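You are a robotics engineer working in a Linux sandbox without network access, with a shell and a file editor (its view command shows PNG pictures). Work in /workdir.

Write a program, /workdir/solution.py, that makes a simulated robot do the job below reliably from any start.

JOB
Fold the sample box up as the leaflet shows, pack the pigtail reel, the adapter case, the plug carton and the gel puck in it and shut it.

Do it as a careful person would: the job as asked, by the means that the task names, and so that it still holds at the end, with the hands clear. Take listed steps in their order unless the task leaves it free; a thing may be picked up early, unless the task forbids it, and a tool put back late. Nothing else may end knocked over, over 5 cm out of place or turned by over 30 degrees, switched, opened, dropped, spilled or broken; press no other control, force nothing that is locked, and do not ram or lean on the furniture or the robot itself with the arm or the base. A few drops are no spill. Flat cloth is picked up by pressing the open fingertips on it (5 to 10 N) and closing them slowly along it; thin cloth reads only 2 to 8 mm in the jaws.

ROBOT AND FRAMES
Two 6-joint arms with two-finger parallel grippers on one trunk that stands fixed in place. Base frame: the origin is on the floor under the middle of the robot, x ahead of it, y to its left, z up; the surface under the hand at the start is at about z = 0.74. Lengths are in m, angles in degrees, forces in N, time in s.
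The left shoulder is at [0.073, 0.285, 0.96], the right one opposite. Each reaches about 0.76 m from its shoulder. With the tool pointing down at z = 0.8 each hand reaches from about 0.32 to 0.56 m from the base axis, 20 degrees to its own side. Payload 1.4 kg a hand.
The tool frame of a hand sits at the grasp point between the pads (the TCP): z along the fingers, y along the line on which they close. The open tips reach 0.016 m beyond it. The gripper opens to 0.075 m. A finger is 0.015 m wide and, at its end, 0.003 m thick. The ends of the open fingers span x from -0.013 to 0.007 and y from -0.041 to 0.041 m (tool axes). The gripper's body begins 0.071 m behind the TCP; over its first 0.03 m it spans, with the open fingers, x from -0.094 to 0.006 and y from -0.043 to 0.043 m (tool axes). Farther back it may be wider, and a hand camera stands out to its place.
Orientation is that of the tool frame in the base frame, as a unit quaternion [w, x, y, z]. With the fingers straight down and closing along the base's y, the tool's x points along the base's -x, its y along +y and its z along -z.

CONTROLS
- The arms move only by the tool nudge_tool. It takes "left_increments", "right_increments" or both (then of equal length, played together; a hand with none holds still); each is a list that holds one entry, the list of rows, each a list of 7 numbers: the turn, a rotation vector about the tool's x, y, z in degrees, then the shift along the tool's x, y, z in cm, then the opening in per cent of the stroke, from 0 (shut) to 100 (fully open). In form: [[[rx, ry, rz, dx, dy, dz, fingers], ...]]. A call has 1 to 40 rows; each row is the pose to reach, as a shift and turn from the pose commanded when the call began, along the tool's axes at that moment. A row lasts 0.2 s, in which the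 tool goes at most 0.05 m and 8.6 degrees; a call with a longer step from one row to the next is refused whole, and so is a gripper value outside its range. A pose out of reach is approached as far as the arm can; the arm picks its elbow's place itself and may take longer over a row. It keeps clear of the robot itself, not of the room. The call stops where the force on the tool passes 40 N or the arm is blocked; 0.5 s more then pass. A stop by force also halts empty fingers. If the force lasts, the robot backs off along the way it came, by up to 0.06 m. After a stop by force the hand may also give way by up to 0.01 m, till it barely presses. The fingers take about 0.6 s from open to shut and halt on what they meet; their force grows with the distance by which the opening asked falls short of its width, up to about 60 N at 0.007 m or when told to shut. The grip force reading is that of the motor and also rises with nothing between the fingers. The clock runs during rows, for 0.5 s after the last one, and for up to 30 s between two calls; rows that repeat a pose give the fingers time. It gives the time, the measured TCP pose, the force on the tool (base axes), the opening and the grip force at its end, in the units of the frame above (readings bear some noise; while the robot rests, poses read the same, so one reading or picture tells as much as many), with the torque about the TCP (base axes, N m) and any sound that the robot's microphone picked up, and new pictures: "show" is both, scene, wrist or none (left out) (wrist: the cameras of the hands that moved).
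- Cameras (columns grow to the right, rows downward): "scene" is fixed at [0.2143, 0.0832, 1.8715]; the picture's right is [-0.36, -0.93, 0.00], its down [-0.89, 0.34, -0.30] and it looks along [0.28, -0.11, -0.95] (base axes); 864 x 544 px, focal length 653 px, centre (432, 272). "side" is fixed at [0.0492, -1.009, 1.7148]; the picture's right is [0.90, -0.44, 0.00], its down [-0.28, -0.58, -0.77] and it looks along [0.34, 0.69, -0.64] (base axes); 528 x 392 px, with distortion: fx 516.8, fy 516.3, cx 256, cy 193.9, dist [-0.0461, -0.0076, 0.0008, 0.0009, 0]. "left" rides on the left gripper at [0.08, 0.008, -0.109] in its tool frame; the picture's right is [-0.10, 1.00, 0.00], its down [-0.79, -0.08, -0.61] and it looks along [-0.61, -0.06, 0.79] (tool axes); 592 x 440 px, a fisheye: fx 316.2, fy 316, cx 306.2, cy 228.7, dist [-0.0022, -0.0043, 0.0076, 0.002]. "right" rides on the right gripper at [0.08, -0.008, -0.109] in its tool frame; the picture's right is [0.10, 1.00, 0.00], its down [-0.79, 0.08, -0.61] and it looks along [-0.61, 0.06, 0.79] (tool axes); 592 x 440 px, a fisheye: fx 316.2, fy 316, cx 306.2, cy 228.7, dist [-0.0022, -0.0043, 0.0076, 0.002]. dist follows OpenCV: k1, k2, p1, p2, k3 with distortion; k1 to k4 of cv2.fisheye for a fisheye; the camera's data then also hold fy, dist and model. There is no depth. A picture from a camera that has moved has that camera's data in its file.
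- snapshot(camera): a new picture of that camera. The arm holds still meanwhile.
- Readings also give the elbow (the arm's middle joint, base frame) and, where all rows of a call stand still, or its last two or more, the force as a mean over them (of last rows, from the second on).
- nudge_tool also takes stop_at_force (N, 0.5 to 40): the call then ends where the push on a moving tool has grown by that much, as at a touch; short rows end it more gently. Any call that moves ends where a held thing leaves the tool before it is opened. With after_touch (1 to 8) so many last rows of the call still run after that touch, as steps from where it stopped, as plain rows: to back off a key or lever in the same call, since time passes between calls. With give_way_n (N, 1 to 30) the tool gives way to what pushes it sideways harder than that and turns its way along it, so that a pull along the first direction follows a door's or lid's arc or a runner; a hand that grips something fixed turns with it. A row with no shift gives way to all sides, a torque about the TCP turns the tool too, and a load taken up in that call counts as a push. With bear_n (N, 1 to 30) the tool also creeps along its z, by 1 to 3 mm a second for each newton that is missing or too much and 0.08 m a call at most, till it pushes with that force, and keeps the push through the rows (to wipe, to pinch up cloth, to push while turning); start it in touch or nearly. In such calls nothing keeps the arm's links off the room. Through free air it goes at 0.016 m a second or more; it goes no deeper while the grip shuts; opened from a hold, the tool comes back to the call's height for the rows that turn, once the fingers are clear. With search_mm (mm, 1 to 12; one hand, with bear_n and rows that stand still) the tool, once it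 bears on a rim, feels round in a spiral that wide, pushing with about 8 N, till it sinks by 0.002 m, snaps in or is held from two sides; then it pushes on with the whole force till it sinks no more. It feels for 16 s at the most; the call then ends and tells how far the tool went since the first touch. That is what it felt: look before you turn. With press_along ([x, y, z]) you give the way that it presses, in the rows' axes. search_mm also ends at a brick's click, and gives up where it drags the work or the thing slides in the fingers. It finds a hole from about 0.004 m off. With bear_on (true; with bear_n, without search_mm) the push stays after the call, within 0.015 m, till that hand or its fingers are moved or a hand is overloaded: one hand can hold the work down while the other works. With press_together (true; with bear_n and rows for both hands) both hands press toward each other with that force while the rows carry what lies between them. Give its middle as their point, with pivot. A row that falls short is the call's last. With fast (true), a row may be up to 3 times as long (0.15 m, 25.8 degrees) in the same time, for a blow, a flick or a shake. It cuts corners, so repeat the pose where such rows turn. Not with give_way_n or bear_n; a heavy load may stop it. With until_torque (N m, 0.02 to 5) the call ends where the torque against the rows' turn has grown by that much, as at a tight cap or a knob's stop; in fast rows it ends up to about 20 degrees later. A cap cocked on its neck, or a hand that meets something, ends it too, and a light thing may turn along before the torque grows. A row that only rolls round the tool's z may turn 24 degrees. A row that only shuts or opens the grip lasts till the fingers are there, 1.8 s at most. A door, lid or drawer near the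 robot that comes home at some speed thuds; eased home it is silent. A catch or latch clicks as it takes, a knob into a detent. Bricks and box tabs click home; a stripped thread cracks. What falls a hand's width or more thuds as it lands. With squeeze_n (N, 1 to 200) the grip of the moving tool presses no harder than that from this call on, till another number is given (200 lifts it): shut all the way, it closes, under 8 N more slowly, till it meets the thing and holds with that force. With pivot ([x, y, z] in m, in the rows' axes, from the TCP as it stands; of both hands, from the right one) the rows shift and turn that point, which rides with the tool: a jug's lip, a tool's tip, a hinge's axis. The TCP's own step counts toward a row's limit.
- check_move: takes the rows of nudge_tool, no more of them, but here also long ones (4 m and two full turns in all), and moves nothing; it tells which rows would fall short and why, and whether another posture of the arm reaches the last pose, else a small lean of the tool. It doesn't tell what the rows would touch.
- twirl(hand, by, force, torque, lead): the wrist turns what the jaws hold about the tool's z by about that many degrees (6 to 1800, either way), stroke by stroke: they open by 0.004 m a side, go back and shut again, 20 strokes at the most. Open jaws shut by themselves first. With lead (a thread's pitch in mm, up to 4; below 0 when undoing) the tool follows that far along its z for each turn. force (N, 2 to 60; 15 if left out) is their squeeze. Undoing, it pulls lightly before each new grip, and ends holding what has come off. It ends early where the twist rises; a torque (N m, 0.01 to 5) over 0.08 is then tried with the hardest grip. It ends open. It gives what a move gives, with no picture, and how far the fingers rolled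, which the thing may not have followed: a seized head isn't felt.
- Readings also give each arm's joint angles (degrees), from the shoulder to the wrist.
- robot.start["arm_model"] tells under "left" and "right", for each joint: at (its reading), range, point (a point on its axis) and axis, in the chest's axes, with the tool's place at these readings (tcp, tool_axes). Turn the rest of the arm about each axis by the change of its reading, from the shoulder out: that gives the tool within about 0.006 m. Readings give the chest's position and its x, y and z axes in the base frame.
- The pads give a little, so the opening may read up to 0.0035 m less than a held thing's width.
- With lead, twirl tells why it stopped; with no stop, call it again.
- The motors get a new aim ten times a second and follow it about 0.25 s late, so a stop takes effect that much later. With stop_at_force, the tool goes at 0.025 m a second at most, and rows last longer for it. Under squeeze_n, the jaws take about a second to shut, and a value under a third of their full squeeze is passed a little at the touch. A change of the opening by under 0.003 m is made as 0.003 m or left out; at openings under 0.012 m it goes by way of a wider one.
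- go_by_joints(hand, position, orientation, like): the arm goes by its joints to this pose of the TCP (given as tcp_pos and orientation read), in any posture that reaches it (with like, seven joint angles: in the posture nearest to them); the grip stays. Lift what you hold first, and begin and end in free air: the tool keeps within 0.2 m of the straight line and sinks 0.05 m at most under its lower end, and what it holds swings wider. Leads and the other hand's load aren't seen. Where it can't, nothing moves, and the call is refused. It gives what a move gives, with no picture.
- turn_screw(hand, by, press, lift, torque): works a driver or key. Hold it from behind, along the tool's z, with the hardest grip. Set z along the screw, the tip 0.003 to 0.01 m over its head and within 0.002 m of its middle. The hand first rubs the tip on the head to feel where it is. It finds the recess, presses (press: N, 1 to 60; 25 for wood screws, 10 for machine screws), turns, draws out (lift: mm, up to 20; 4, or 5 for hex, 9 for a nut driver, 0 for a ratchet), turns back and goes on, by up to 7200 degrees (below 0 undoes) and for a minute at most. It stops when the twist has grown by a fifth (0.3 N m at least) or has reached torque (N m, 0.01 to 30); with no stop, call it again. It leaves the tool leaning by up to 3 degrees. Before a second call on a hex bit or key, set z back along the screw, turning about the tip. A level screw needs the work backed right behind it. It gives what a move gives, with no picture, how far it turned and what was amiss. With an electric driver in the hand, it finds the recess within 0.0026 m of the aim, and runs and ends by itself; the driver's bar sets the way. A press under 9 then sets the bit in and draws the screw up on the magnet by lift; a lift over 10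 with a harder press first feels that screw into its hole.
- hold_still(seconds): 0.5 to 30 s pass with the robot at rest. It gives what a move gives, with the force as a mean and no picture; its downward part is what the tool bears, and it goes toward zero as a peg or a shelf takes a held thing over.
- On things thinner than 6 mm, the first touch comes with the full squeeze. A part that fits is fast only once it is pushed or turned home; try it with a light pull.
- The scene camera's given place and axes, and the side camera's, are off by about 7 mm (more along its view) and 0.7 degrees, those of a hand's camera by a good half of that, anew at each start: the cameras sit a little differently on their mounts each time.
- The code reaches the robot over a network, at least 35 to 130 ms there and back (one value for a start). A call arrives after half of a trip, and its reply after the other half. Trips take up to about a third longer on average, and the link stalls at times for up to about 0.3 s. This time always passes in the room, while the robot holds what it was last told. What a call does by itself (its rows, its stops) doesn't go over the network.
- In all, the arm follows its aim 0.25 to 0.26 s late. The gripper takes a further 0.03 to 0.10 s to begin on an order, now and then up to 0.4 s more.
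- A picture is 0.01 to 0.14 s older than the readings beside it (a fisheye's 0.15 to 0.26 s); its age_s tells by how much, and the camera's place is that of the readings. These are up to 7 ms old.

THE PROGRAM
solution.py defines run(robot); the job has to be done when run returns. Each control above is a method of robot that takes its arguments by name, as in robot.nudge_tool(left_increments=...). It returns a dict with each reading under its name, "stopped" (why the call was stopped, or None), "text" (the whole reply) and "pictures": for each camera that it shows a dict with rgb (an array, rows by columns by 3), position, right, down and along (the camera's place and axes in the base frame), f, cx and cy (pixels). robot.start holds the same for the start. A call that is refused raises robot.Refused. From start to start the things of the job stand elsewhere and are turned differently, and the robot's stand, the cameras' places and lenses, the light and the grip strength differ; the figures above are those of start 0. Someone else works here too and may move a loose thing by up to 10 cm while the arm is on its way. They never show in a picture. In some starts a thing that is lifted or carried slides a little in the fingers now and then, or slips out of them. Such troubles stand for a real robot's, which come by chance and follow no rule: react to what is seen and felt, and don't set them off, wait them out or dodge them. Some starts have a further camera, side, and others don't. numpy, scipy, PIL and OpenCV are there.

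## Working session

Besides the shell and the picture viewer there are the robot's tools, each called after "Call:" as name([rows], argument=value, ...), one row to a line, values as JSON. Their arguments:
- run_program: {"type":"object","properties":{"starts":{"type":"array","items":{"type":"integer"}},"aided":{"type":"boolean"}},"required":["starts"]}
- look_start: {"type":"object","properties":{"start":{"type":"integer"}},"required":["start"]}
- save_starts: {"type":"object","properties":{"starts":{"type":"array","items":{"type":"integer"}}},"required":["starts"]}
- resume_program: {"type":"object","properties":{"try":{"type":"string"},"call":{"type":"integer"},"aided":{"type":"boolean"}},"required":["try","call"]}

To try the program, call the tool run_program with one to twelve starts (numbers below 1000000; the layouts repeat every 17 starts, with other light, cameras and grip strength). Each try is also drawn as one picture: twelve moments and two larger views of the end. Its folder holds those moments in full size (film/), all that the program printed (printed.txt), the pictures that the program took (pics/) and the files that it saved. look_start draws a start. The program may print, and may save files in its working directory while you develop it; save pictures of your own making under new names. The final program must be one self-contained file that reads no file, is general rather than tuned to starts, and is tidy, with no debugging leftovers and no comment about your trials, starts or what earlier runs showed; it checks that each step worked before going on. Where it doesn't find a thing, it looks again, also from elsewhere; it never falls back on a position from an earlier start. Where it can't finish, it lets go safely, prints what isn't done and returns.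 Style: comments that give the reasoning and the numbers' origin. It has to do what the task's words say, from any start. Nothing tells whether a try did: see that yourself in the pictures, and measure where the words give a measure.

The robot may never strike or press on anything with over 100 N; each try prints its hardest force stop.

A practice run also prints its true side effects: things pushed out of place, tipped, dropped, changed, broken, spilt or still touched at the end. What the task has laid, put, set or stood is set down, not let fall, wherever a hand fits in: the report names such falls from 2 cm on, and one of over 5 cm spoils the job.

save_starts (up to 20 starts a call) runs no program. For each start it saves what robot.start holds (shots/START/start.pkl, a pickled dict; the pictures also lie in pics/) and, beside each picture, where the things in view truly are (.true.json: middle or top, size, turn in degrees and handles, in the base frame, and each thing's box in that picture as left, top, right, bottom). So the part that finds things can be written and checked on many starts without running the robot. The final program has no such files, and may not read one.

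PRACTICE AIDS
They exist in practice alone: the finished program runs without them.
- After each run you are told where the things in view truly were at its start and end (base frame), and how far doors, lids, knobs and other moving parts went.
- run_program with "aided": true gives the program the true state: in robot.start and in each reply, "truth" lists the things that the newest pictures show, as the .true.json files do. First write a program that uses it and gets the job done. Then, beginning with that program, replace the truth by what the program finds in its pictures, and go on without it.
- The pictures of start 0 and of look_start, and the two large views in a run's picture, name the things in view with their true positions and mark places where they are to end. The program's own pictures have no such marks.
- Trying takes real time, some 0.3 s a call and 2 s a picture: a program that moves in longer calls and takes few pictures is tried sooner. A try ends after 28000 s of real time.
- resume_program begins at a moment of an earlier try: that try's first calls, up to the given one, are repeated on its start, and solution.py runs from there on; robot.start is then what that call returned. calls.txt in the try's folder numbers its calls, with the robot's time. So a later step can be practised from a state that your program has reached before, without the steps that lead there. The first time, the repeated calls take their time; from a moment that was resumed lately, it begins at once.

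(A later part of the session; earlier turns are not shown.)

```bash
cd /workdir && cat src/d_items.py src/f_main.py dev/h.py
```

```text
# ---------------------------------------------------------------- the four items

GENTLE = 8  # N: holds these light things and doesn't dent the carton
# Two rows in the box, with room for the fingers round each item and for the lid's wings and flap at the walls.
PLACES = {"adapter case": (-0.036, -0.026), "pigtail reel": (0.042, -0.025),
          "plug carton": (0.032, 0.034), "gel puck": (-0.042, 0.032)}


def own_hand(item):
    return "left" if item.pose[1, 3] > 0 else "right"


def spot(rig, items):
    """Looks for the items in one view after another, until all are found."""
    for item in items:
        item.pose = None
    for pic in views(rig):
        for item in items:
            if item.pose is None:
                item.pose = find_item(pic, rig.estimate.camera(pic), item)
        if all(item.pose is not None for item in items):
            return
    raise Trouble(" and ".join(f"the {item.name}" for item in items if item.pose is None) + " can't be found")


def obstacles(rig, but):
    """Points on the box and on the other items."""
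    others = [apply(item.pose, item.corners) for item in rig.items if item is not but and item.pose is not None]
    return np.concatenate([rig.estimate.rim(), *others])


def room(points, place):
    return np.linalg.norm(points[:, :2] - place[:2], axis=1).min()


def plan_grasp(rig, hand, item, goal):
    """A grip across the item's width, in its own frame, that suits both where it lies and goal(grip)."""
    def grip(option):
        yaw, lean, tilt = option
        R = turn(yaw * UP) @ turn(lean * Y) @ turn(tilt * X)
        return tool(-R[:, 2], R[:, 0], (0.005 + 0.006 * sin(abs(lean)) + item.width / 2 * sin(abs(tilt))) * UP)

    def cost(option):
        clear = min(room(others, apply(item.pose @ grip(option), finger(s, opening(item)))) for s in (-1, 1))
        return abs(option[1]) / 6 + abs(option[2]) + max(0, 0.025 - clear) * 1000

    def poses(option):
        G = grip(option)
        return [shift(height * UP) @ T for T in (item.pose @ G, goal(G) @ G) for height in (0, 0.055)]

    others = obstacles(rig, item)
    others = others[(others[:, 2] > TABLE + 0.008) | (others[:, 2] == others[:, 2].max())]
    yaws, tilts = (range(0, 360, 30), [0]) if item.round else ((0, 180), (0, -5, 5, -10, 10))
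    return grip(easiest(hand, [(y, a, t) for y in yaws for a in range(-48, 49, 6) for t in tilts], poses, cost))


def opening(item):
    return min(STROKE, item.width + 0.026)


def check_hold(rig, hand, item):
    """The pads give, so the jaws read up to 3.5 mm less than the width."""
    if not -0.006 < rig.arms[hand].gap_read - item.width < 0.004:
        raise Trouble(f"the {item.name} isn't in the jaws")


def pick(rig, hand, item, goal):
    """Takes the item where the hand's camera now sees it; gives the grip in the item's frame."""
    arm, G = rig.arms[hand], plan_grasp(rig, hand, item, goal)
    travel(rig, hand, shift(0.045 * UP) @ item.pose @ G, opening(item))
    for _ in range(5):
        pic = rig.picture(hand)
        T = find_item(pic, rig.estimate.camera(pic), item)
        if T is None:
            raise Trouble(f"the {item.name} is no longer where it was")
        yaw = yaw_of(item.pose) + (0 if item.round else wrap(yaw_of(T) - yaw_of(item.pose), 180))
        before, item.pose = item.pose, pose(turn(yaw * UP), T[:3, 3])
        if np.linalg.norm(before[:3, 3] - T[:3, 3]) > 0.03 or abs(yaw - yaw_of(before)) > 15:
            rig.note(f"{item.name} has moved", hand)
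            G = plan_grasp(rig, hand, item, goal)
            travel(rig, hand, shift(0.045 * UP) @ item.pose @ G)
            continue
        above = shift(0.03 * UP) @ item.pose @ G
        if np.linalg.norm(apply(above, TIP) - apply(arm.pose(), TIP)) < 0.003:
            break
        arm.trim()
        rig.go(hand, Leg(above))
    rig.go(hand, Leg(item.pose @ G, step=0.008), Leg(item.pose @ G, 0, wait=7), squeeze_n=GENTLE)
    check_hold(rig, hand, item)
    return G


def carry(rig, hand, item, G, goal):
    """Takes the held item to a point over goal, as low as the things on the way allow; gives its height there.

    The item and the flared fingers fit into a cone of 45 degrees with a flat end of 0.07 m radius."""
    start, tops, legs = rig.arms[hand].aimed_pose(), obstacles(rig, item), []
    first, last = joints(hand, start)[0], joints(hand, shift(0.03 * UP) @ goal @ G)[0]
    for t in np.linspace(0, 1, 21):
        R = (tool_at(hand, (1 - t) * first + t * last) @ inv(G))[:3, :3]
        foot = (1 - t) * (start @ inv(G))[:3, 3] + t * goal[:3, 3]
        beyond = np.maximum(0, np.linalg.norm(tops[:, :2] - foot[:2], axis=1) - 0.07)
        foot[2] = max(TABLE + 0.016, np.max(tops[:, 2] + 0.014 - beyond))
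        legs.append(Leg(pose(R, foot) @ G, step=0.02 if legs else 0.008))
    rig.go(hand, *legs)
    check_hold(rig, hand, item)
    return foot[2] - goal[2, 3]


def set_down(rig, hand, item, G, goal):
    T = goal @ G
    rig.go(hand, Leg(shift(0.008 * UP) @ T, step=0.012), Leg(T, push=-2 * UP, step=0.005, wait=1))
    check_hold(rig, hand, item)
    rig.go(hand, Leg(T, item.width + 0.01, wait=3), Leg(shift(0.06 * UP) @ T, step=0.012), sliding=True)
    item.pose = goal
    rig.note(f"{item.name} put down", hand)


def is_aside(rig, item):
    x, y = item.pose[:2, 3]
    return abs(y) > 0.39 and 0.28 < x < 0.52


def set_aside(rig, item, mat):
    """Moves an item out of the way of the folding, to a place well on the mat that its hand reaches with ease."""
    hand, others = own_hand(item), obstacles(rig, item)

    def badness(place):
        lack = max(0, 0.065 - room(others, place), 0.06 - cv2.pointPolygonTest(mat, tuple(place), True))
        return 20 * lack + abs(place[0] - 0.36) + 2 * abs(abs(place[1]) - 0.43)

    places = [np.array([x, y * SIDE[hand]]) for x in np.arange(0.3, 0.51, 0.01) for y in np.arange(0.4, 0.481, 0.01)]
    place = min(places, key=badness)

    def goal(G):
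        """The item turned so that the hand's camera comes to face the robot."""
        return on_table(*place, 180 - yaw_of(G))

    G = pick(rig, hand, item, goal)
    carry(rig, hand, item, G, goal(G))
    set_down(rig, hand, item, G, goal(G))


def in_box(rig, item):
    """The item's pose in the box if it lies clear of where the wings and the flap come down, else None."""
    P = inv(rig.estimate.box()) @ item.pose
    x, y, _ = apply(P, item.corners).T
    return P if abs(x).max() < 0.083 and y.min() > -0.064 and y.max() < 0.076 else None


def free_place(rig, item):
    """The item's own place in the box, or a mirror image of it where something else has come to lie there."""
    def footprint(thing, P):
        return cv2.convexHull(np.float32(1000 * apply(P, thing.corners * 1.15)[:, :2]))

    def overlap(P):
        return sum(cv2.intersectConvexConvex(footprint(item, P), footprint(other, other.packed))[0]
                   for other in rig.items if other.packed is not None)

    x, y = PLACES[item.name]
    return min((shift([a * x, b * y, CARD]) for a, b in ((1, 1), (-1, 1), (1, -1), (-1, -1))), key=overlap)


def pack(rig, item):
    hand, place = own_hand(item), free_place(rig, item)
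    park(rig, OTHER[hand])

    def in_place(G):
        """Of the turns that look alike, the one that leaves the hand's camera most towards its shoulder."""
        P = rig.estimate.box() @ place
        turns = [pose(turn(yaw * UP)) for yaw in range(0, 360, 30 if item.round else 180)]
        return place @ max(turns, key=lambda R: (P @ R @ G)[:3, 0] @ (shoulder(hand) - P[:3, 3]))

    G = pick(rig, hand, item, lambda G: rig.estimate.box() @ in_place(G))
    P, origin = in_place(G), item.pose
    height = carry(rig, hand, item, G, rig.estimate.box() @ P)
    try:
        home_in(rig, hand, lambda: shift(height * UP) @ rig.estimate.box() @ P @ G, 0.003)
    except Trouble:
        # The box isn't where it was, so the item goes back to where it came from, well above wherever the box is.
        check_hold(rig, hand, item)
        travel(rig, hand, shift(0.03 * UP) @ origin @ G)
        set_down(rig, hand, item, G, origin)
        raise
    set_down(rig, hand, item, G, rig.estimate.box() @ P)
    item.packed = P


def check_packed(rig, pics):
    """Notes where the pictures show the items. One that they don't show stays where it was put."""
    for item in rig.items:
        found = (find_item(pic, rig.estimate.camera(pic), item) for pic in pics)
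        T = next((T for T in found if T is not None), None)
        if T is not None:
            item.pose = T
            item.packed = in_box(rig, item)
        rig.note(f"{item.name} seen {T is not None} packed {item.packed is not None}", item=item)


# ---------------------------------------------------------------- the job

def clear_table(rig):
    pics = survey(rig, known=False)
    mat = find_mat(pics, [rig.estimate.camera(pic) for pic in pics])
    spot(rig, rig.items)
    for _ in range(12):
        in_the_way = [item for item in rig.items if not is_aside(rig, item)]
        if not in_the_way:
            break
        try:
            set_aside(rig, max(in_the_way, key=lambda item: abs(item.pose[1, 3])), mat)
        except Trouble as trouble:
            print(f"While clearing the table: {trouble}.")
            let_go(rig)
            spot(rig, rig.items)
    else:
        raise Trouble("the items can't be moved out of the way")
    survey(rig)


def lay_out(rig):
    until(rig, "laying the blank straight", lambda: slide_blank(rig, LID_AWAY), lambda: is_at(rig, LID_AWAY), tries=8)


def sides_up(rig):
    for hand in ("right", "left"):
        side, ear = ("side", SIDE_OF[hand]), ("ear", SIDE_OF[hand], 1)
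        until(rig, "folding a side up", lambda: fold_side(rig, hand), lambda: rig.angle(side) > 60,
              each(side, 0, 100), each(ear, 0, 60))


def ears_in(rig):
    for hand in HANDS:
        ears = [("ear", SIDE_OF[hand], end) for end in (-1, 1)]
        until(rig, "folding the ears in", lambda: fold_ears(rig, hand), lambda: min(map(rig.angle, ears)) > 70,
              each(("side", SIDE_OF[hand]), 60, 105), *[each(ear, -10, 110) for ear in ears])


def front_up(rig):
    until(rig, "folding the front wall up", lambda: raise_front(rig), lambda: rig.angle("front") > 38,
          each("front", 0, 80))


def front_curled(rig):
    bent = [{"front": front, "top": top} for front in range(15, 71, 5) for top in range(0, 81, 10)]
    until(rig, "creasing the front wall's top", lambda: curl_front(rig),
          lambda: rig.angle("top") + rig.angle("inner") > 35, bent)


def front_rolled(rig):
    for _ in range(4):
        try:
            roll_front(rig)
            survey(rig)
            return
        except Trouble as trouble:
            print(f"While rolling the front wall over: {trouble}.")
            let_go(rig)
            survey(rig, [{"front": front, "top": 55, "inner": inner} for front in range(30, 91, 6)
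                         for inner in range(0, 121, 15)])
    raise Trouble("rolling the front wall over hasn't worked")


def back_up(rig):
    until(rig, "folding the back wall up", lambda: raise_back(rig), lambda: rig.angle("back") > 22, each("back", 0, 60))


def edges_in(rig):
    until(rig, "folding the wings and the flap in", lambda: fold_lid_edges(rig),
          lambda: wing_done(rig, -1) and wing_done(rig, 1) and flap_done(rig),
          each("back", 15, 60), each(("wing", -1), 0, 110), each(("wing", 1), 0, 110), each("flap", 0, 80))


def pack_items(rig):
    for _ in range(12):
        loose = [item for item in rig.items if item.packed is None]
        if not loose:
            check_packed(rig, survey(rig))
            if all(item.packed is not None for item in rig.items):
                return
            continue
        try:
            if not is_at(rig, PACKING):
                place_box(rig, PACKING)
            pack(rig, min(loose, key=lambda item: (own_hand(item), item.pose[0, 3])))
        except Trouble as trouble:
            print(f"While packing: {trouble}.")
            let_go(rig)
            survey(rig)
            spot(rig, loose)
            for item in loose:
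                item.packed = in_box(rig, item)
    raise Trouble("packing hasn't worked")


def lid_shut(rig):
    ajar = [{"back": back, "lid": lid, "flap": 60} for back in range(30, 91, 10) for lid in range(0, 81, 10)]
    tucked = [{"back": 88, "lid": lid, "flap": 90} for lid in range(80, 93, 2)]
    until(rig, "shutting the lid", lambda: shut_lid(rig), lambda: rise(rig) < 2.5, ajar + tucked, tries=6)


STEPS = (("the table cleared", clear_table), ("the blank laid out", lay_out), ("the sides up", sides_up),
         ("the ears in", ears_in), ("the front wall up", front_up), ("its top creased", front_curled),
         ("the front wall rolled over", front_rolled), ("the back wall up", back_up),
         ("the wings and the flap in", edges_in), ("the items packed", pack_items), ("the lid shut", lid_shut))


def run(robot):
    rig = Rig(robot)
    for k, (_, step) in enumerate(STEPS):
        try:
            step(rig)
        except Trouble as trouble:
            let_go(rig)
            stand_back(rig)
            print(f"Giving up: {trouble}. Not done: {', '.join(name for name, _ in STEPS[k:])}.")
            return
    print("The box is folded, packed and shut.")


# ---- development harness
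import os, pickle, traceback
np.set_printoptions(precision=3, suppress=True, linewidth=220)
_LOG = open("log.txt", "a")
def log(*a): _LOG.write(" ".join(str(x) for x in a) + "\n"); _LOG.flush()
NAMES = {"left front ear": ("ear", -1, -1), "left back ear": ("ear", -1, 1), "right front ear": ("ear", 1, -1), "right back ear": ("ear", 1, 1), "left side": ("side", -1), "right side": ("side", 1), "front wall": "front", "wall top": "top", "inner wall": "inner", "back wall": "back", "lid": "lid", "lid flap": "flap", "left lid wing": ("wing", -1), "right lid wing": ("wing", 1)}
def short(n): return n if isinstance(n, str) else n[0][0].upper() + "".join("+" if s > 0 else "-" for s in n[1:])
PEEK = True
_print = print
def print(*a): log('>>>>>', *a); _print(*a)
class DevRig(Rig):
    n = 0; clicks = 0; true = None; tbox = None; shots = None
    def call(self, control, **a):
        r = super().call(control, **a); self.n += 1
        if self.true is None: self.true = {}
        for t in r.get("truth", []):
            if "now" in t: self.true[NAMES[t["name"][11:]]] = t["now"]
            elif t["name"] == "sample box": self.tbox = t
            elif "centre" in t: self.true[t["name"]] = t
        extra = [l for l in r["text"].split("\n") if l and not l.startswith(("left_", "right_", "time", "chest", "left joints", "right joints", "taken"))]
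        if extra or r.get("stopped"): log(f"[{self.n}] !!", r.get("stopped"), [e[:200] for e in extra])
        return r
    def fresh(self, n, v):
        self.last = getattr(self, "last", {}); old = self.last.get(n, (0, 0)); self.last[n] = v
        return old != v
    def state(self):
        A = self.estimate.angles(); B = self.estimate.box(); t = self.tbox; s = ""
        if t: s = f"box {t['centre'][0]:.3f} {t['centre'][1]:.3f} {(t['centre'][2]-.741)*1000:.0f} y{t['yaw']:.0f} t{t['tilt']} e{np.round((apply(B,[0,0,.001])-t['centre'])*1000).astype(int)}{wrap(yaw_of(B)-t['yaw']):.0f} "
        else: s = f"box {B[:3,3]} {yaw_of(B):.0f} "
        return s + " ".join(f"{short(n)}={self.true.get(n, np.nan):.0f}/{A[n]:.0f}" for n in A if self.fresh(n, (round(self.true.get(n, 0) / 3), round(A[n] / 3))))
    def hand_state(self, h):
        a = self.arms[h]; B = inv(self.estimate.box()); T = B @ a.pose()
        return f"{h[0]} tip{np.round(apply(T,TIP)*1000).astype(int)} miss{np.round((apply(T,TIP)-apply(B@a.aimed_pose(),TIP))*1000).astype(int)}{np.round(turn_of(T@inv(B@a.aimed_pose()))).astype(int)} g{a.gap_read*1000:.1f}/{self.reply[h+'_finger_force']:.0f} F{np.round(B[:3,:3]@self.reply[h+'_contact_force']).astype(int)}"
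    def picture(self, camera, settle=True):
        p = super().picture(camera, settle)
        pickle.dump((p, self.estimate.__dict__, self.true, self.tbox), open(f"p{self.n:03d}.pkl", "wb"))
        return p
    def look(self, camera, *d):
        p = super().look(camera, *d)
        log(f"[{self.n}] look {camera} {'%d/%d' % self.estimate.agreement(p)}", self.hand_state(camera) if camera in HANDS else "", self.state())
        return p
    def note(self, msg, *hands, pics=(), item=None):
        if self.tbox and hands and PEEK: self.picture(hands[0], False)
        extra = ["%d/%d" % self.estimate.agreement(p) for p in pics]
        if item is not None or "put down" in msg or "moved" in msg:
            item = item or next(i for i in self.items if i.name in msg); t = self.true.get(item.name)
            if t: extra += [t["centre"], t["yaw"], t["tilt"], "err", np.round((item.pose[:2, 3] - t["centre"][:2]) * 1000)]
        log(f"[{self.n}] {msg}:", *extra, *[self.hand_state(h) for h in hands], self.state())
    def mark(self, name):
        self.call("hold_still", seconds=.5)
        st = {k: v for k, v in self.__dict__.items() if k not in ("robot", "arms", "estimate", "items")}; st["_items"] = [{k: v for k, v in i.__dict__.items() if k != "colour"} for i in self.items]
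        pickle.dump((st, self.estimate.__dict__, {h: {k: v for k, v in a.__dict__.items() if k != "estimate"} for h, a in self.arms.items()}), open(f"ck_{name}.pkl", "wb"))
        log(f"=== mark {name} call {self.n} t={self.reply['time']:.0f}")
def stages(robot, fs):
    if robot.start["time"] > 1:
        d, name = open("/workdir/resume.txt").read().split()
        st, e, arms = pickle.load(open(f"/workdir/runs/{d}/ck_{name}.pkl", "rb"))
        rig = DevRig.__new__(DevRig); rig.__dict__.update(st); rig.robot = robot; rig.estimate = Estimate(); rig.estimate.__dict__.update(e); rig.arms = {}; rig.last = {}; rig.robot = robot; rig.items = make_items(); rig.rests = st.get("rests", {})
        for i, d in zip(rig.items, st["_items"]): i.__dict__.update(d)
        for h in HANDS:
            a = rig.arms[h] = Arm.__new__(Arm); a.lag = LAG; a.__dict__.update(arms[h]); a.estimate = rig.estimate; a.push = np.r_[a.push, 0, 0, 0][:6]
        fs = fs[[n for n, _ in fs].index(name) + 1:]
    else: rig = DevRig(robot)
    try:
        for n, f in fs: f(rig); rig.mark(n)
    except Exception:
        log(traceback.format_exc()[-900:])
def use_truth(rig):
    t = rig.tbox; rig.estimate.put_box(on_table(*t["centre"][:2], t["yaw"]), 4, 1.5)
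    for n in Estimate.CREASE: rig.estimate.expect(n, rig.true.get(n, 0), 2 if abs(rig.true.get(n, 0)) > 2 else .3)
def moments(rig, hand, creases):
    t = rig.tbox; B = on_table(*t["centre"][:2], t["yaw"]); F = frames(rig.true_angles()); r = rig.reply
    f, m, p = -np.array(r[hand + "_contact_force"]), -np.array(r[hand + "_wrist_torque"]), rig.arms[hand].pose()[:3, 3]
    return " ".join(f"M{short(c)}={((m + np.cross(p - apply(B @ F[c], PANELS[c][1]), f)) @ ((B @ F[c])[:3, :3] @ PANELS[c][2])):.2f}" for c in creases)
DevRig.true_angles = lambda self: {n: self.true.get(n, 0) for n in Estimate.CREASE}

STAGES = [(f.__name__, f) for _, f in STEPS]
def run(robot): stages(robot, STAGES)
```

```bash
cd /workdir && sed -n 1,400p src/e_fold.py
```

```text
# ---------------------------------------------------------------- pinching, holding and creasing

SET = 0.59  # a crease that is held bent for some seconds keeps this share of the angle
YIELD = 1.3  # N m per m of crease: the torque at which the card sets, from the wrist's readings
SIDE_OF = {"left": -1, "right": 1}  # the sign of the box's x at each hand's side, with the lid away from the robot

# Where the box is worked on, chosen from the arms' reach and to keep its lid off the leaflet's stand.
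LID_AWAY = on_table(0.38, -0.035, -92)
LID_RIGHT = on_table(0.39, 0.03, 180)
LID_RAISED = on_table(0.43, 0.04, 183)
PACKING = on_table(0.41, 0.02, 232)


def spring(panel, angle, rest=0):
    """The torque that holds a crease at this angle. A new one yields at 14 degrees, an old one where it was bent to."""
    _, _, axis, outline = PANELS[panel]
    return YIELD * np.ptp(outline @ axis[:2]) * np.clip((angle - rest) / max(14, rest / SET - rest), 0, 1)


def press(rig, hand, point, force, lean=25):
    """Holds the box down at a point of it with the shut fingers, which lean out of the other hand's way."""
    def target(option, height=0.0):
        pitch, flip = option
        z = turn(-pitch * Y) @ (-UP * cos(lean) - SIDE[hand] * Y * sin(lean))
        return tool(z, flip * X, apply(rig.estimate.box(), [*point, CARD + 0.001 + height]))

    way = easiest(hand, [(pitch, flip) for pitch in range(-10, 31, 5) for flip in (-1, 1)],
                  lambda o: [target(o), target(o, 0.04)], lambda o: abs(o[0]) / 5)
    park(rig, OTHER[hand])
    travel(rig, hand, target(way, 0.03), 0)
    home_in(rig, hand, lambda: target(way, 0.03), 0.006)
    rig.go(hand, Leg(target(way), step=0.007), Leg(target(way), push=-force * UP))


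def let_up(rig, hand):
    rig.go(hand, Leg(rig.arms[hand].aimed_pose()))
    park(rig, hand)


def plan_pinch(hand, places, point, into, leans=range(-40, 41, 5)):
    """The grip on a panel, in the flat blank's frame, that the hand can keep through these places of it.

    The fingertips lie at `point`; the fingers run along `into`, leaning in the card's plane as little as may be."""
    def grip(option):
        z = turn(option[0] * UP) @ into
        return tool(z, option[1] * np.cross(UP, z), np.array([*point, CARD / 2][:3]))

    options = [(lean, flip) for lean in leans for flip in (-1, 1)]
    return grip(easiest(hand, options, lambda o: [P @ grip(o) for P in places], lambda o: abs(o[0]) / 8))


def check_card(rig, hand):
    """The jaws read about 2 mm on one layer of card and 9 mm on the rolled front wall."""
    if not 0.0008 < rig.arms[hand].gap_read < 0.013:
        raise Trouble(f"the {hand} hand hasn't got the card")


def shut_on_card(rig, hand, leg):
    rig.go(hand, leg._replace(gap=0, wait=5), squeeze_n=200)
    rig.note("pinched", hand)
    check_card(rig, hand)


def pinch(rig, hand, panel, G, depth, gap=0.04, ahead=0):
    """Takes a standing panel over its edge; the hand may come turned `ahead` degrees into the fold."""
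    def taken():
        return rig.place_of(panel, {panel: rig.angle(panel) + ahead}) @ G

    def astride(back=0.0):
        return shift(apply(rig.place_of(panel) @ G, TIP) - apply(taken(), TIP)) @ taken() @ shift(-back * UP)

    travel(rig, hand, astride(depth + 0.018), gap)
    home_in(rig, hand, lambda: astride(depth + 0.012), 0.003)
    rig.go(hand, Leg(astride(), step=0.01))
    shut_on_card(rig, hand, Leg(taken(), step=0.006))
    rig.estimate.expect(panel, rig.angle(panel) + ahead, 4)


def follow_grip(rig, hand, panel, G):
    """The box slides with a pinch, so the hand's pose tells where it has got to."""
    check_card(rig, hand)
    T, grip = rig.arms[hand].pose(), frames(rig.estimate.angles())[panel] @ G
    B = on_table(0, 0, yaw_of(T @ inv(grip)))
    rig.estimate.put_box(shift(apply(T, TIP) - apply(B @ grip, TIP)) @ B, 6, 4)


def unhand(rig, hand, depth, gap=0.03):
    T = rig.arms[hand].aimed_pose()
    rig.go(hand, Leg(T, gap, wait=2), Leg(T @ shift(-(depth + 0.02) * UP), step=0.015), sliding=True)


def turning(T, place, crease, torque, down):
    """The leg to T that presses down and turns with this torque about a crease, whose panel is at `place`."""
    axis, push = place[:3, :3] @ PANELS[crease][2], -down * UP
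    torque -= np.cross(apply(T, TIP) - apply(place, PANELS[crease][1]), push) @ axis
    return Leg(T, push=push, twist=torque * axis)


def bending(rig, G, crease, span=np.inf, panel=None):
    """Legs that hold a pinched panel with a crease at an angle.

    Where no other hand holds the box, the table takes the torque `span` from the crease, so the hand presses down."""
    def leg(angle, torque):
        T = rig.place_of(panel or crease, {crease: angle}) @ G
        return turning(T, rig.place_of(crease, {crease: angle}), crease, torque, 2.5 + torque / span)

    return leg


def crease_over(rig, hand, crease, top, leg, back_to=None, **options):
    """Folds a crease to `top` with leg(angle, torque), waits for the card to set and follows it back."""
    before, rest = rig.rests.get(crease, 0), SET * top
    rig.go(hand, *[leg(a, spring(crease, a, before)) for a in np.arange(top, rig.angle(crease), -5)[::-1]],
           leg(top, spring(crease, top, rest)), **options)
    rig.call("hold_still", seconds=4)
    rig.note("held", hand)
    rig.go(hand, *[leg(a, spring(crease, a, rest)) for a in np.linspace(top, rest if back_to is None else back_to, 12)],
           **options)
    rig.rests[crease] = rest
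    rig.estimate.expect(crease, rest if back_to is None else back_to, 5)


# ---------------------------------------------------------------- moving the box

def is_at(rig, goal):
    D = inv(goal) @ rig.estimate.box()
    return np.linalg.norm(D[:2, 3]) < 0.018 and abs(yaw_of(D)) < 4.5


def slide_blank(rig, goal):
    """Draws the flat blank towards goal with both hands: fingers grip card (0.8) better than the mat does (0.5).

    A turn of over 60 degrees takes several strokes, about the blank's middle and away from the leaflet."""
    swing = wrap(yaw_of(goal) - yaw_of(rig.estimate.box()))
    if abs(swing) > 60:
        swing /= np.ceil(abs(swing) / 60)
        goal = on_table(0.42, -0.1, yaw_of(rig.estimate.box()) + swing) @ shift(-0.063 * Y)
    across = turn(-(yaw_of(rig.estimate.box()) + swing / 2) * UP) @ Y

    def touching(hand, B, pitch, height=0.001):
        place = apply(B, 0.04 * Y + 0.08 * SIDE[hand] * across + (CARD + height) * UP)
        outward = unit((place - shoulder(hand)) * [1, 1, 0])
        return tool(outward * sin(pitch) - UP * cos(pitch) - 0.25 * SIDE[hand] * Y, -X - 0.3 * outward, place)

    pitch, legs = {}, {}
    for hand in HANDS:
        pitch[hand] = easiest(hand, range(-10, 50, 4), cost=lambda a: abs(a) / 6,
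                              poses_of=lambda a: [touching(hand, B, a, 0.03) for B in (rig.estimate.box(), goal)])
        travel(rig, hand, touching(hand, rig.estimate.box(), pitch[hand], 0.03), 0)
    for hand in HANDS:
        home_in(rig, hand, lambda: touching(hand, rig.estimate.box(), pitch[hand], 0.03), 0.01)
    for hand in HANDS:
        path = [touching(hand, between(rig.estimate.box(), goal, t), pitch[hand]) for t in np.linspace(0, 1, 13)]
        way = path[-1][:3, 3] - path[0][:3, 3]
        drag = 4 * way / max(0.02, np.linalg.norm(way))
        legs[hand] = [Leg(path[0], step=0.012), Leg(path[0], push=-10 * UP, wait=1),
                      *[Leg(T, push=drag - 10 * UP, step=0.03) for T in path[1:]],
                      Leg(path[-1], push=-10 * UP, wait=1), Leg(path[-1]), Leg(shift(0.05 * UP) @ path[-1])]
    rig.move(legs)
    rig.estimate.put_box(goal, 12, 4)


def take_wall(rig, hand, wall, places):
    """Pinches the middle of a side or of the rolled front wall, in a way that suits these places of the box."""
    point, into = ((0, -0.098, 0.0049), Y) if wall == "front" else ((0.1115 * wall[1], 0), -wall[1] * X)
    G = plan_pinch(hand, [B @ frames(rig.estimate.angles())[wall] for B in places], point, into)
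    pinch(rig, hand, wall, G, 0.025, 0.034)
    return G


def way_to(rig, goal):
    return [between(rig.estimate.box(), goal, t) for t in np.linspace(0, 1, 8)]


def bring(rig, hand, wall, G, goal):
    """Draws the box to goal by a pinched wall."""
    grip = frames(rig.estimate.angles())[wall] @ G
    if not is_at(rig, goal):
        rig.go(hand, *[Leg(shift(0.006 * UP) @ B @ grip, step=0.012) for B in way_to(rig, goal)],
               Leg(goal @ grip, push=-UP, step=0.005))
        follow_grip(rig, hand, wall, G)


def place_box(rig, goal):
    """Brings the box to goal with the first hand that reaches a standing wall all the way."""
    if is_at(rig, goal):
        return
    sides = [("side", s) for s in (-1, 1) if rig.angle(("side", s)) > 55]
    walls = ["front"] if rig.angle("inner") > 85 else sides
    if not walls:
        slide_blank(rig, goal)
        survey(rig)
        return
    holds = [(hand, wall) for hand in HANDS for wall in walls]
    hand, wall = max(holds, key=lambda hold: wall_ease(rig, *hold, goal))
    park(rig, OTHER[hand])
    G = take_wall(rig, hand, wall, way_to(rig, goal))
    bring(rig, hand, wall, G, goal)
    unhand(rig, hand, 0.025)
    rig.look(hand)


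def wall_ease(rig, hand, wall, goal):
    """How easily an upright hand keeps hold of a wall on the box's way to goal."""
    middle, along = (-0.073 * Y, X) if wall == "front" else (0.0915 * wall[1] * X, Y)
    return max(ease(hand, [B @ tool(-UP, flip * along, middle + 0.022 * UP) for B in way_to(rig, goal)])
               for flip in (-1, 1))


# ---------------------------------------------------------------- the leaflet's steps 2 and 3: sides and ears

def ear_height(rig, s):
    return apply(rig.place_of(("ear", s, 1)), [0.1135 * s, 0.115, 0])[2] - TABLE


def raise_ear(rig, hand, force):
    """Gives the far ear a set, so that a finger can get under the flat blank.

    A finger stands on the table, pushes its pad against the ear's bevelled corner and lifts it by friction."""
    s = SIDE_OF[hand]
    ear, gap = ("ear", s, 1), 0.045
    corner, inward = np.array([s * 0.1296, 0.1156, 0.0007]), np.array([-0.89 * s, -0.45, 0])

    def leg(option, offset=ZERO, push=ZERO, angle=0, **more):
        lean, flip = option
        z = (inward * sin(8) - UP * cos(8)) * cos(lean) + np.cross(UP, inward) * sin(lean)
        x = flip * np.cross(inward * cos(8) + UP * sin(8), z)
        point = finger(-np.sign(np.cross(z, x) @ inward), gap)
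        B, F = rig.estimate.box(), frames({ear: angle})[ear]
        return Leg(B @ tool(z, x, apply(F, corner) + offset, point), gap, (B @ F)[:3, :3] @ push, 0.004, at=point,
                   **more)

    def fingertip():
        return apply(inv(rig.estimate.box()) @ rig.arms[hand].pose(), leg(way).at)

    way = easiest(hand, [(lean, flip) for lean in range(-24, 25, 3) for flip in (-1, 1)],
                  lambda o: [leg(o, angle=a).pose for a in (0, 50)], lambda o: abs(o[0]) / 3)
    travel(rig, hand, leg(way, 0.012 * (UP - inward)).pose, gap)
    home_in(rig, hand, lambda: leg(way, 0.012 * (UP - inward)).pose)
    rig.go(hand, leg(way, -0.01 * inward, -5 * UP, wait=2), leg(way, ZERO, 5 * inward - 4 * UP),
           leg(way, ZERO, (force + 1) * inward - 3 * UP, wait=2))
    rig.note("at the edge", hand)
    # The soft arm trails by a varying amount, so the lift goes on until the fingertip is high enough.
    for angles in ((4, 8, 16), (24,), (32,), (40,), (48,), (56,), (64,), (72,)):
        rig.go(hand, *[leg(way, ZERO, force * inward + 1.5 * UP, a) for a in angles])
        rig.note(f"lift {angles[-1]} {np.round(1000 * fingertip())}", hand)
        lost = (fingertip() - corner)[0] * -s > 0.016
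        if lost or fingertip()[2] > 0.031:
            break
    if not lost:
        rig.call("hold_still", seconds=3)
    rig.go(hand, leg(way, -0.03 * inward + 0.02 * lost * UP, ZERO, angles[-1])._replace(step=0.01))
    rig.estimate.box_touched()
    rig.estimate.expect(ear, 20 * (not lost), 8)
    rig.look(hand, each(ear, 0, 50))


def get_under(rig, hand, G, slope):
    """Slips a finger under the raised ear and pinches it, which lifts the side to `slope`."""
    s = SIDE_OF[hand]
    side, ear = ("side", s), ("ear", s, 1)

    def under(back=0.0, up=0.0):
        """With the jaws 0.04 m open, the lower fingertip just clears the table."""
        offset = (back - 0.007 * sin(slope)) * s * X + (up + 0.007 * cos(slope)) * UP
        return shift(rig.estimate.box()[:3, :3] @ offset) @ rig.place_of(side, {side: slope}) @ G

    travel(rig, hand, under(0.04, 0.012), 0.04)
    home_in(rig, hand, lambda: under(0.035, 0.008))
    inward = -s * rig.estimate.box()[:3, 0]
    rig.go(hand, Leg(under(0.03), push=-2 * UP, step=0.004), Leg(under(), push=3 * inward - UP, step=0.005))
    rig.note("under", hand)
    rig.estimate.expect(ear, 0, 5)
    shut_on_card(rig, hand, bending(rig, G, side, 0.16, ear)(slope, spring(side, slope)))
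    rig.estimate.expect(side, slope, 4)


def fold_side(rig, hand):
    """The side is turned by its far ear, whose crease is stiff that way, as far as the wrist goes."""
    s = SIDE_OF[hand]
    side, ear, slope, top = ("side", s), ("ear", s, 1), 35, 132
    place_box(rig, LID_AWAY)
    G = plan_pinch(hand, [rig.place_of(side, {side: a}) for a in (slope, 90, top)], (0.1135 * s, 0.103), -s * X)
    if rig.angle(side) > slope:
        pinch(rig, hand, ear, G, 0.021)
    else:
        press(rig, OTHER[hand], (-0.04 * s, 0.03), 18)
        for force in (8, 11, 13):
            if ear_height(rig, s) < 0.009:
                raise_ear(rig, hand, force)
        if ear_height(rig, s) < 0.009:
            raise Trouble("the ear won't come off the table")
        get_under(rig, hand, G, slope)
        let_up(rig, OTHER[hand])
    crease_over(rig, hand, side, top, bending(rig, G, side, 0.16, ear))
    follow_grip(rig, hand, ear, G)
    rig.estimate.expect(ear, 8, 8)
    unhand(rig, hand, 0.021, 0.04)


def lay_over(rig, hand, top):
    """Presses the side farther over with a fingertip, so that it comes to stand upright by itself.

    On a side that leans out, the ears stand too high for the front wall to roll over them."""
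    s = SIDE_OF[hand]
    side = ("side", s)

    def leg(angle, torque=0.0, clear=0.0):
        P = rig.place_of(side, {side: angle})
        z = turn(-10 * Y) @ rig.estimate.box()[:3, :3] @ (-s * X * sin(35) - UP * cos(35))
        return Leg(tool(z, -X, apply(P, [0.1275 * s, 0, -0.0015 - clear])), 0, 18 * torque * P[:3, 2], 0.01)

    travel(rig, hand, leg(rig.angle(side), clear=0.016).pose, 0)
    home_in(rig, hand, lambda: leg(rig.angle(side), clear=0.012).pose, 0.003)
    crease_over(rig, hand, side, top, leg)
    rig.go(hand, leg(SET * top, clear=0.03), Leg(shift(0.05 * UP) @ leg(SET * top, clear=0.03).pose))
    rig.estimate.box_touched()
    rig.look(hand, each(side, 65, 105))
    rig.note("laid over", hand)


def fold_ear(rig, hand, end):
    """At the near ear the wrist can't roll all the way, so the hand comes already turned into the fold."""
    s, top = SIDE_OF[hand], 140
    ear = ("ear", s, end)
    ahead = max(0, 40 - rig.angle(ear)) * (end < 0)
    G = plan_pinch(hand, [rig.place_of(ear, {ear: a}) for a in np.linspace(rig.angle(ear) + ahead, top, 6)],
                   (0.1135 * s, 0.103 * end), -s * X, range(-20, 21, 5))
    pinch(rig, hand, ear, G, 0.021, 0.05, ahead)
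    crease_over(rig, hand, ear, top, bending(rig, G, ear))
    check_card(rig, hand)
    rig.estimate.box_touched()
    unhand(rig, hand, 0.021)
    rig.look(hand)


def fold_ears(rig, hand):
    s, top = SIDE_OF[hand], 152
    place_box(rig, LID_AWAY)
    press(rig, OTHER[hand], (-0.055 * s, 0), 18)
    for _ in range(3):
        if rig.angle(("side", s)) < 86 and max(rig.angle(("ear", s, end)) for end in (-1, 1)) < 40:
            lay_over(rig, hand, top)
            top = min(170, top + (90 - rig.angle(("side", s))) / SET)
    for end in (1, -1):
        if rig.angle(("ear", s, end)) < 70:
            fold_ear(rig, hand, end)
    let_up(rig, OTHER[hand])


# ---------------------------------------------------------------- steps 4 and 5: the front wall

def take_front(rig, G):
    """The right hand tilts the box on the lid's end, so that the left one can take the flat front wall."""
    def tilted(angle):
        return rig.estimate.box() @ about(0.3 * Y, -angle * X)

    held = take_wall(rig, "right", ("side", 1), [tilted(0), tilted(15)])
    grip = frames(rig.estimate.angles())["side", 1] @ held
    rig.go("right", *[Leg(tilted(a) @ grip) for a in (3, 7, 11, 15)])
    try:
        T = rig.arms["right"].pose() @ inv(grip) @ frames(rig.estimate.angles())["front"] @ G
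        travel(rig, "left", T @ shift(-0.085 * UP), 0.06)
        check_card(rig, "right")
        rig.go("left", Leg(T, step=0.015))
        shut_on_card(rig, "left", Leg(T))
    except Trouble:
        let_go(rig, ["left"])
        rig.go("right", Leg(tilted(0) @ grip, step=0.012))
        raise
    unhand(rig, "right", 0.025, 0.04)
    park(rig, "right")
    rig.go("left", bending(rig, G, "front", 0.15)(30, spring("front", 30))._replace(step=0.012))
    rig.estimate.expect("front", 30, 4)


def raise_front(rig):
    top = 94  # the ears stop the wall at 92 degrees
    place_box(rig, LID_RIGHT)
    park(rig, "left")
    places = [rig.estimate.box() @ about(0.3 * Y, -15 * X)] + [rig.place_of("front", {"front": a}) for a in (30, 60, top)]
    # The fingers flare to one side, and have to pass between the ears.
    G = plan_pinch("left", places, (0, -0.109), Y, range(-10, 11, 5)) @ shift(0.008 * X)
    if rig.angle("front") < 22:
        take_front(rig, G)
    else:
        pinch(rig, "left", "front", G, 0.065)
    crease_over(rig, "left", "front", top, bending(rig, G, "front", 0.15))
    follow_grip(rig, "left", "front", G)
    unhand(rig, "left", 0.065, 0.04)


def curl_front(rig):
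    """Of two creases in a row only one ever yields, since it grows softer as it does.

    The fingertips lie on the narrow top strip, so that the top crease is the one; the grip is light, so
    that a card taken too deep slides out as far as it must."""
    def angles(roll):
```

```bash
cd /workdir && sed -n 401,740p src/e_fold.py
```

```text
        return {"front": np.interp(roll, (0, 20), (51, 45)), "top": roll}

    def leg(roll, torque):
        """A push straight down on the top crease keeps that torque off the front wall's foot."""
        T = rig.place_of("inner", angles(roll)) @ G
        return turning(T, rig.place_of("top", angles(roll)), "top", torque, 1 + 15 * torque)

    top = 92
    place_box(rig, LID_RIGHT)
    G = plan_pinch("left", [rig.place_of("inner", angles(roll)) for roll in (0, top / 2, top)],
                   (0, -0.1225), Y, range(-20, 21, 5))
    pinch(rig, "left", "top", G, 0.052)
    crease_over(rig, "left", "top", top, leg, squeeze_n=25, sliding=True)
    rig.estimate.expect("front", 45, 8)
    follow_grip(rig, "left", "inner", G)
    unhand(rig, "left", 0.052, 0.04)


def from_front(rig, tilt, outer, width, push=(0, 0), **more):
    """The left hand's leg with its outer fingertip at a point of the box and the inner one `width` from it.

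    The hand leans out over the front wall by `tilt`, and the fingers push inward and upward."""
    B, z = rig.estimate.box(), Y * sin(tilt) - UP * cos(tilt)
    T = B @ tool(z, X, outer + width / 2 * np.cross(X, z))
    return Leg(T, width, B[:3, :3] @ np.array([0, *push]), 0.008)._replace(**more)


def astride_front(rig, tilt, width, height, push=(0, 0), front=90, clear=0.0, **more):
    """The outer fingertip is on the front wall, at a height over its foot."""
    outer = apply(frames({"front": front})["front"], [0, -0.0765 - height, -clear])
    return from_front(rig, tilt, outer, width, push, **more)


# Tilt, width, height and push that keep the outer fingertip in one place and the inner one 33 mm down the
# inner wall, while first the top crease and then the inner one fold over the ears. The pushes are the creases' own.
ROLL = ((56, STROKE, 0.025, (6, -1)), (55, 0.056, 0.024, (5, -1)), (45, 0.054, 0.023, (4, -4)),
        (33, 0.049, 0.022, (3, -6)), (23, 0.044, 0.021, (2, -8)), (13, 0.04, 0.018, (2, -9)),
        (4, 0.033, 0.015, (3, -7)), (-2, 0.026, 0.014, (4, -3)))


def roll_front(rig):
    """With the jaws wide open, clear of the inner wall's edge, one finger first stands the front wall up."""
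    def before():
        return astride_front(rig, 56, STROKE, 0.034, front=min(60, rig.angle("front")), clear=0.012).pose

    place_box(rig, LID_RIGHT)
    press(rig, "right", (0, 0.06), 22, 35)
    travel(rig, "left", before(), STROKE)
    home_in(rig, "left", before, 0.004)
    rig.go("left", astride_front(rig, 56, STROKE, 0.034, (3, 2), front=65))
    for stage in ROLL:
        rig.go("left", astride_front(rig, *stage, wait=2), sliding=True, squeeze_n=25)
        rig.note(f"roll {stage[0]}", "left")
    if rig.arms["left"].pose()[2, 3] - rig.arms["left"].aimed_pose()[2, 3] > 0.014:
        raise Trouble("the inner wall doesn't get past the ears")
    seat_tabs(rig)
    let_up(rig, "right")


def seat_tabs(rig):
    """The tabs scrape over the base to their slots and click in when the wall is drawn down.

    A finger that drags down on the wall would jam the tabs on the way, so the hand rolls to lift it instead."""
    def squeeze(tilt, width, height, force, down=1, wait=4):
        leg = astride_front(rig, tilt, width, height, (2, -down), gap=0, wait=wait)
        rig.go("left", leg, sliding=True, squeeze_n=force)

    clicks = rig.clicks
    for height in (0.014, 0.022, 0.028):
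        squeeze(2, 0.018, height, 40)
        squeeze(6, 0.012, height, 40)
        squeeze(6, 0.01, height, 200, wait=8)
        squeeze(-2, 0.01, height, 30)
        rig.note("squeezed", "left")
        if rig.arms["left"].gap_read < 0.006:
            raise Trouble("the inner wall has slipped from the fingers")
        for down in (1, 11, 16, 20, 24):
            squeeze(0, 0.01, height, 10, down, 3)
            if rig.clicks >= clicks + 2:
                break
        rig.note(f"dragged {down}", "left")
        rig.go("left", astride_front(rig, 0, 0.01, 0.012, gap=0), astride_front(rig, 0, 0.01, 0.012, gap=0.03, wait=2),
               sliding=True)
        if rig.clicks >= clicks + 2:
            break
    else:
        raise Trouble("the tabs haven't clicked into their slots")
    for crease, angle in LOCKED.items():
        rig.estimate.expect(crease, angle, 1)
    rig.estimate.box_touched()
    unhand(rig, "left", 0.035)


# The creases' angles once the tabs are in.
LOCKED = {"front": 89.5, "top": 82, "inner": 98, ("side", -1): 89, ("side", 1): 89, ("ear", -1, -1): 90,
          ("ear", 1, -1): 90}


# ---------------------------------------------------------------- steps 6 and 7: back wall, wings and flap

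def raise_back(rig):
    """The tray is tipped over the back wall, which stays flat on the table, as far as the arm reaches."""
    def tipped(angle):
        return rig.estimate.box() @ about(PANELS["back"][1], -angle * X)

    def leg(angle, torque):
        return turning(tipped(angle) @ grip, rig.estimate.box(), "back", -torque, 1 + 10 * torque)

    top = 86
    place_box(rig, LID_RIGHT)
    park(rig, "left")
    G = take_wall(rig, "right", "front", [tipped(a) for a in (0, 45, top)])
    grip = frames(rig.estimate.angles())["front"] @ G
    rig.estimate.expect("back", 0, 1)
    crease_over(rig, "right", "back", top, leg, back_to=0)
    follow_grip(rig, "right", "front", G)
    rig.estimate.expect("back", 36, 6)
    unhand(rig, "right", 0.025)


def leaning(x, y, yaw, tilt):
    """A place of the box with its back lifted off the table."""
    return on_table(x, y, yaw) @ about(-0.078 * Y, tilt * X)


# How the left hand offers each wing to the right one, whose wrist then has room for the whole fold.
OFFERED = {-1: leaning(0.42, 0.02, 130, 12), 1: leaning(0.46, -0.01, 152, 16)}


def fold_wing(rig, s):
    """The right hand takes the wing from its far end, where its body passes over the lid."""
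    wing, top = ("wing", s), 150

    def grip(slant):
        return tool(-Y * cos(slant) - s * X * sin(slant), -s * X, np.array([0.116 * s, 0.231, CARD / 2]))

    def leg(angle, torque):
        P = rig.place_of(wing, {wing: angle})
        return turning(P @ G, P, wing, torque, 0)

    G = grip(easiest("right", range(10, 31, 5), cost=lambda slant: -slant / 4, poses_of=lambda slant: [
        rig.place_of(wing, {wing: a}) @ grip(slant) for a in np.linspace(rig.angle(wing), top, 7)]))
    pinch(rig, "right", wing, G, 0.022)
    crease_over(rig, "right", wing, top, leg)
    check_card(rig, "right")
    unhand(rig, "right", 0.06)


def fold_flap(rig):
    """The flap is left springy, since only its rub on the front wall holds the lid shut."""
    def place(angle):
        """Towards the end the arm has to bear the lid down a little."""
        return rig.place_of("flap", {"flap": angle, "back": rig.angle("back") - np.interp(angle, (50, top), (0, 10))})

    def leg(angle, torque):
        return turning(place(angle) @ G, place(angle), "flap", torque, 0)

    top = 100
    G = plan_pinch("right", [place(a) for a in np.linspace(rig.angle("flap"), top, 4)], (0, 0.279), -Y)
    pinch(rig, "right", "flap", G, 0.024)
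    crease_over(rig, "right", "flap", top, leg)
    check_card(rig, "right")
    unhand(rig, "right", 0.025)


def wing_done(rig, s):
    return rig.angle(("wing", s)) > 80


def flap_done(rig):
    return rig.angle("flap") > 42


def fold_lid_edges(rig):
    """The left hand holds the box by its front wall all the while, and leaves it ready for packing."""
    def offer(B):
        rig.go("left", Leg(B @ grip, push=-3 * UP, step=0.008))
        check_card(rig, "left")
        rig.estimate.put_box(rig.arms["left"].pose() @ inv(grip), 4, 2, lying=False)
        for crease in ("back", "lid"):
            rig.estimate.expect(crease, rig.angle(crease), 3)
        rig.look("left")

    park(rig, "right")
    G = take_wall(rig, "left", "front", [rig.estimate.box(), *OFFERED.values(), LID_RAISED, PACKING])
    grip = frames(rig.estimate.angles())["front"] @ G
    try:
        for s in (-1, 1):
            if not wing_done(rig, s):
                offer(OFFERED[s])
                fold_wing(rig, s)
        if not flap_done(rig):
            offer(LID_RAISED)
            fold_flap(rig)
    except Trouble:
        let_go(rig, ["right"])
        rig.go("left", Leg(LID_RAISED @ grip, step=0.008))
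        raise
    finally:
        park(rig, "right")
    offer(LID_RAISED)
    bring(rig, "left", "front", G, PACKING)
    unhand(rig, "left", 0.025)


# ---------------------------------------------------------------- step 8: the lid

def rise(rig):
    """The angle by which the lid stands open."""
    return 180 - rig.angle("back") - rig.angle("lid")


def from_behind(rig, tilt, upper, gap, push=ZERO, **more):
    """The right hand's leg with its upper fingertip at a point of the box, leaning back by `tilt`.

    The flatter the hand lies, the more it has to point away from the robot for the wrist's sake."""
    B, R = rig.estimate.box(), turn(-np.interp(tilt, (35, 70), (8, 40)) * UP)
    z = turn(np.interp(tilt, (35, 70), (8, 0)) * Y) @ R @ (-Y * sin(tilt) - UP * cos(tilt))
    T = B @ tool(z, R @ X, upper, finger(1, gap))
    return Leg(T, gap, B[:3, :3] @ push, 0.012, at=finger(1, gap))._replace(**more)


def under_lid(rig, back, lid, tilt, gap=0.0, force=0.0, along=0.055, clear=0.0, **more):
    """The upper fingertip pushes on the lid's outside, so far along from its hinge."""
    F = frames({"back": back, "lid": lid})["lid"]
    return from_behind(rig, tilt, apply(F, [0, 0.1213 + along, -0.001 - clear]), gap, force * F[:3, 2], **more)


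def brace(rig, force=0.0, clear=0.0, height=0.034, **more):
    """The right hand's shut fingers back the box up."""
    return from_behind(rig, 35, np.array([0, 0.083 + clear, height]), 0, -force * Y, **more)


def cradle(rig, rising, flap, push=(0, 0), clear=0.0, back=86, **more):
    """The left hand has the lid's front corner between its fingertips, one on the lid, one 26 mm down the flap."""
    F, tilt = frames({"back": back, "lid": 180 - back - rising, "flap": flap}), np.clip(56 - rising, 10, 35)
    outer, normal = apply(F["flap"], [0, 0.2905, -clear]), F["lid"][:3, 2]
    width = (apply(F["lid"], [0, 0.26, -clear]) - outer) @ normal / ((Y * cos(tilt) + UP * sin(tilt)) @ normal)
    return from_front(rig, tilt, outer, width, push, step=0.006)._replace(**more)


def on_lid(rig, rising, tilt, width, down=0.0, **more):
    """The left hand's inner fingertip bears on the lid, 20 mm from its front edge."""
    inner = apply(frames({"back": 88, "lid": 92 - rising})["lid"], [0, 0.2445, 0])
    return from_front(rig, tilt, inner - width * (Y * cos(tilt) + UP * sin(tilt)), width, (0, -down), **more)


def swing_lid(rig):
    """The right hand brings the lid over until its wings have slid in behind the sides.

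    The left one holds the front wall down, and then only backs it up, out of the flap's way."""
    back, lid = rig.angle("back"), rig.angle("lid")
    park(rig, "right")
    G = take_wall(rig, "left", "front", way_to(rig, LID_RAISED))
    bring(rig, "left", "front", G, LID_RAISED)
    rig.go("left", Leg(rig.arms["left"].aimed_pose(), push=-6 * UP))
    rig.look("left")
    if back + lid < 60:
        travel(rig, "right", under_lid(rig, back, lid, 70, along=0.17, clear=0.03).pose, 0)
        rig.go("right", under_lid(rig, back, lid, 70, along=0.1, clear=0.015),
               under_lid(rig, back + 12, lid, 70, along=0.075, clear=0.006), under_lid(rig, 62, lid + 2, 68, 0, 1.5),
               under_lid(rig, 75, lid + 5, 66, 0.01, 2))
    else:
        travel(rig, "right", under_lid(rig, back, lid, 66, clear=0.04).pose, 0)
        rig.go("right", under_lid(rig, back, lid, 66))
    rig.go("right", under_lid(rig, 91, max(10, lid - 10), 63, 0.025, 3), under_lid(rig, 92, 26, 56, 0.04, 4))
    rig.note("lid up", "right")
    rig.go("left", astride_front(rig, 0, 0.01, 0.022, gap=0), astride_front(rig, 0, 0.03, 0.03, (3, 0), wait=1),
           astride_front(rig, 25, 0.033, 0.033, (3, 0)), astride_front(rig, 55, 0.035, 0.036, (3, 0)),
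           astride_front(rig, 55, 0.018, 0.036, (3, 0)), sliding=True)
    for lid, tilt, gap in ((40, 48, 0.05), (50, 42, 0.055), (58, 37, 0.058), (65, 33, 0.06)):
        rig.go("right", under_lid(rig, 91, lid, tilt, gap, 4, wait=1), sliding=True)
        rig.note(f"lid {lid}", "right")
    rig.go("right", under_lid(rig, 90, 63, 34, 0.06, 2), sliding=True)
    rig.go("left", astride_front(rig, 55, 0.018, 0.036, clear=0.045), astride_front(rig, 45, 0.03, 0.1, clear=0.045),
           sliding=True)
    rig.estimate.expect("back", 89, 3)
    rig.estimate.expect("lid", 66, 5)
    rig.estimate.box_touched(4, 2)
    rig.look("left", each("lid", 35, 85))


def tuck_flap(rig):
    """The left hand folds the flap in past the front wall and lowers the lid, while the right one backs the box up."""
    def near():
        return cradle(rig, rise(rig), rig.angle("flap"), clear=0.008, back=rig.angle("back"))

    def both(rising, flap, force, down):
        rig.move({"left": [cradle(rig, rising, flap, (force, -down), wait=2)], "right": [brace(rig, force - 1, wait=2)]},
                 sliding=True)
        rig.note(f"tuck {rising} {flap}", "left", "right")

    rig.go("left", near()._replace(pose=shift(0.02 * UP) @ near().pose, step=0.015), near())
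    home_in(rig, "left", lambda: near().pose)
    flap = rig.angle("flap")
    rig.go("left", cradle(rig, rise(rig), flap + 8, (1, -1), back=rig.angle("back")), cradle(rig, 22, flap + 10, (1, -2)),
           sliding=True)
    away = shift(0.02 * UP + 0.03 * rig.estimate.box()[:3, 1]) @ rig.arms["right"].aimed_pose()
    rig.go("right", Leg(rig.arms["right"].aimed_pose()), Leg(away), brace(rig, 0, 0.02, 0.07), brace(rig, 0, 0.01),
           brace(rig, 1), sliding=True)
    both(22, 80, 2.5, 2)
    both(22, 100, 4, 1.5)
    for crease, angle, spread in (("back", 86, 3), ("lid", 72, 4), ("flap", 100, 10)):
        rig.estimate.expect(crease, angle, spread)
    rig.estimate.box_touched(4, 2)
    rig.look("left")
    # The flap's edge clears the front wall from 97 degrees on.
    both(21, 110, 4, 1.5)
    both(15, 108, 4, 2)
    both(9, 104, 4, 4)
    rig.move({"left": [on_lid(rig, 9, 20, 0.04, 4, wait=2)], "right": [brace(rig, 0, 0.01, wait=2)]}, sliding=True)
    rig.go("left", on_lid(rig, 5, 8, 0.07, 5, wait=2), on_lid(rig, 0, 8, 0.07, 10, wait=3), sliding=True)
    rig.note("shut", "left")
    rig.go("right", brace(rig, 0, 0.03), brace(rig, 0, 0.05, 0.1))
    rig.call("hold_still", seconds=4)
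    rig.go("left", on_lid(rig, 0, 8, 0.07), on_lid(rig, 25, 8, 0.07), sliding=True)
    for crease in ("back", "lid", "flap"):
        rig.estimate.expect(crease, 89, 3)


def press_lid(rig):
    travel(rig, "left", on_lid(rig, rise(rig) + 10, 8, 0).pose, 0)
    home_in(rig, "left", lambda: on_lid(rig, rise(rig) + 10, 8, 0).pose, 0.004)
    rig.go("left", on_lid(rig, rise(rig), 8, 0, 2), on_lid(rig, 0, 8, 0, 14, wait=15), on_lid(rig, 0, 8, 0),
           on_lid(rig, 25, 8, 0))


def shut_lid(rig):
    """Takes the lid on from wherever it stands; below 12 degrees only a tucked flap can be holding it."""
    if rise(rig) < 12:
        press_lid(rig)
        return
    if rise(rig) > 55:
        swing_lid(rig)
    else:
        travel(rig, "right", brace(rig, 0, 0.02, 0.07).pose, 0)
        travel(rig, "left", shift(0.03 * UP) @ cradle(rig, rise(rig), rig.angle("flap"), clear=0.008).pose)
    tuck_flap(rig)
```

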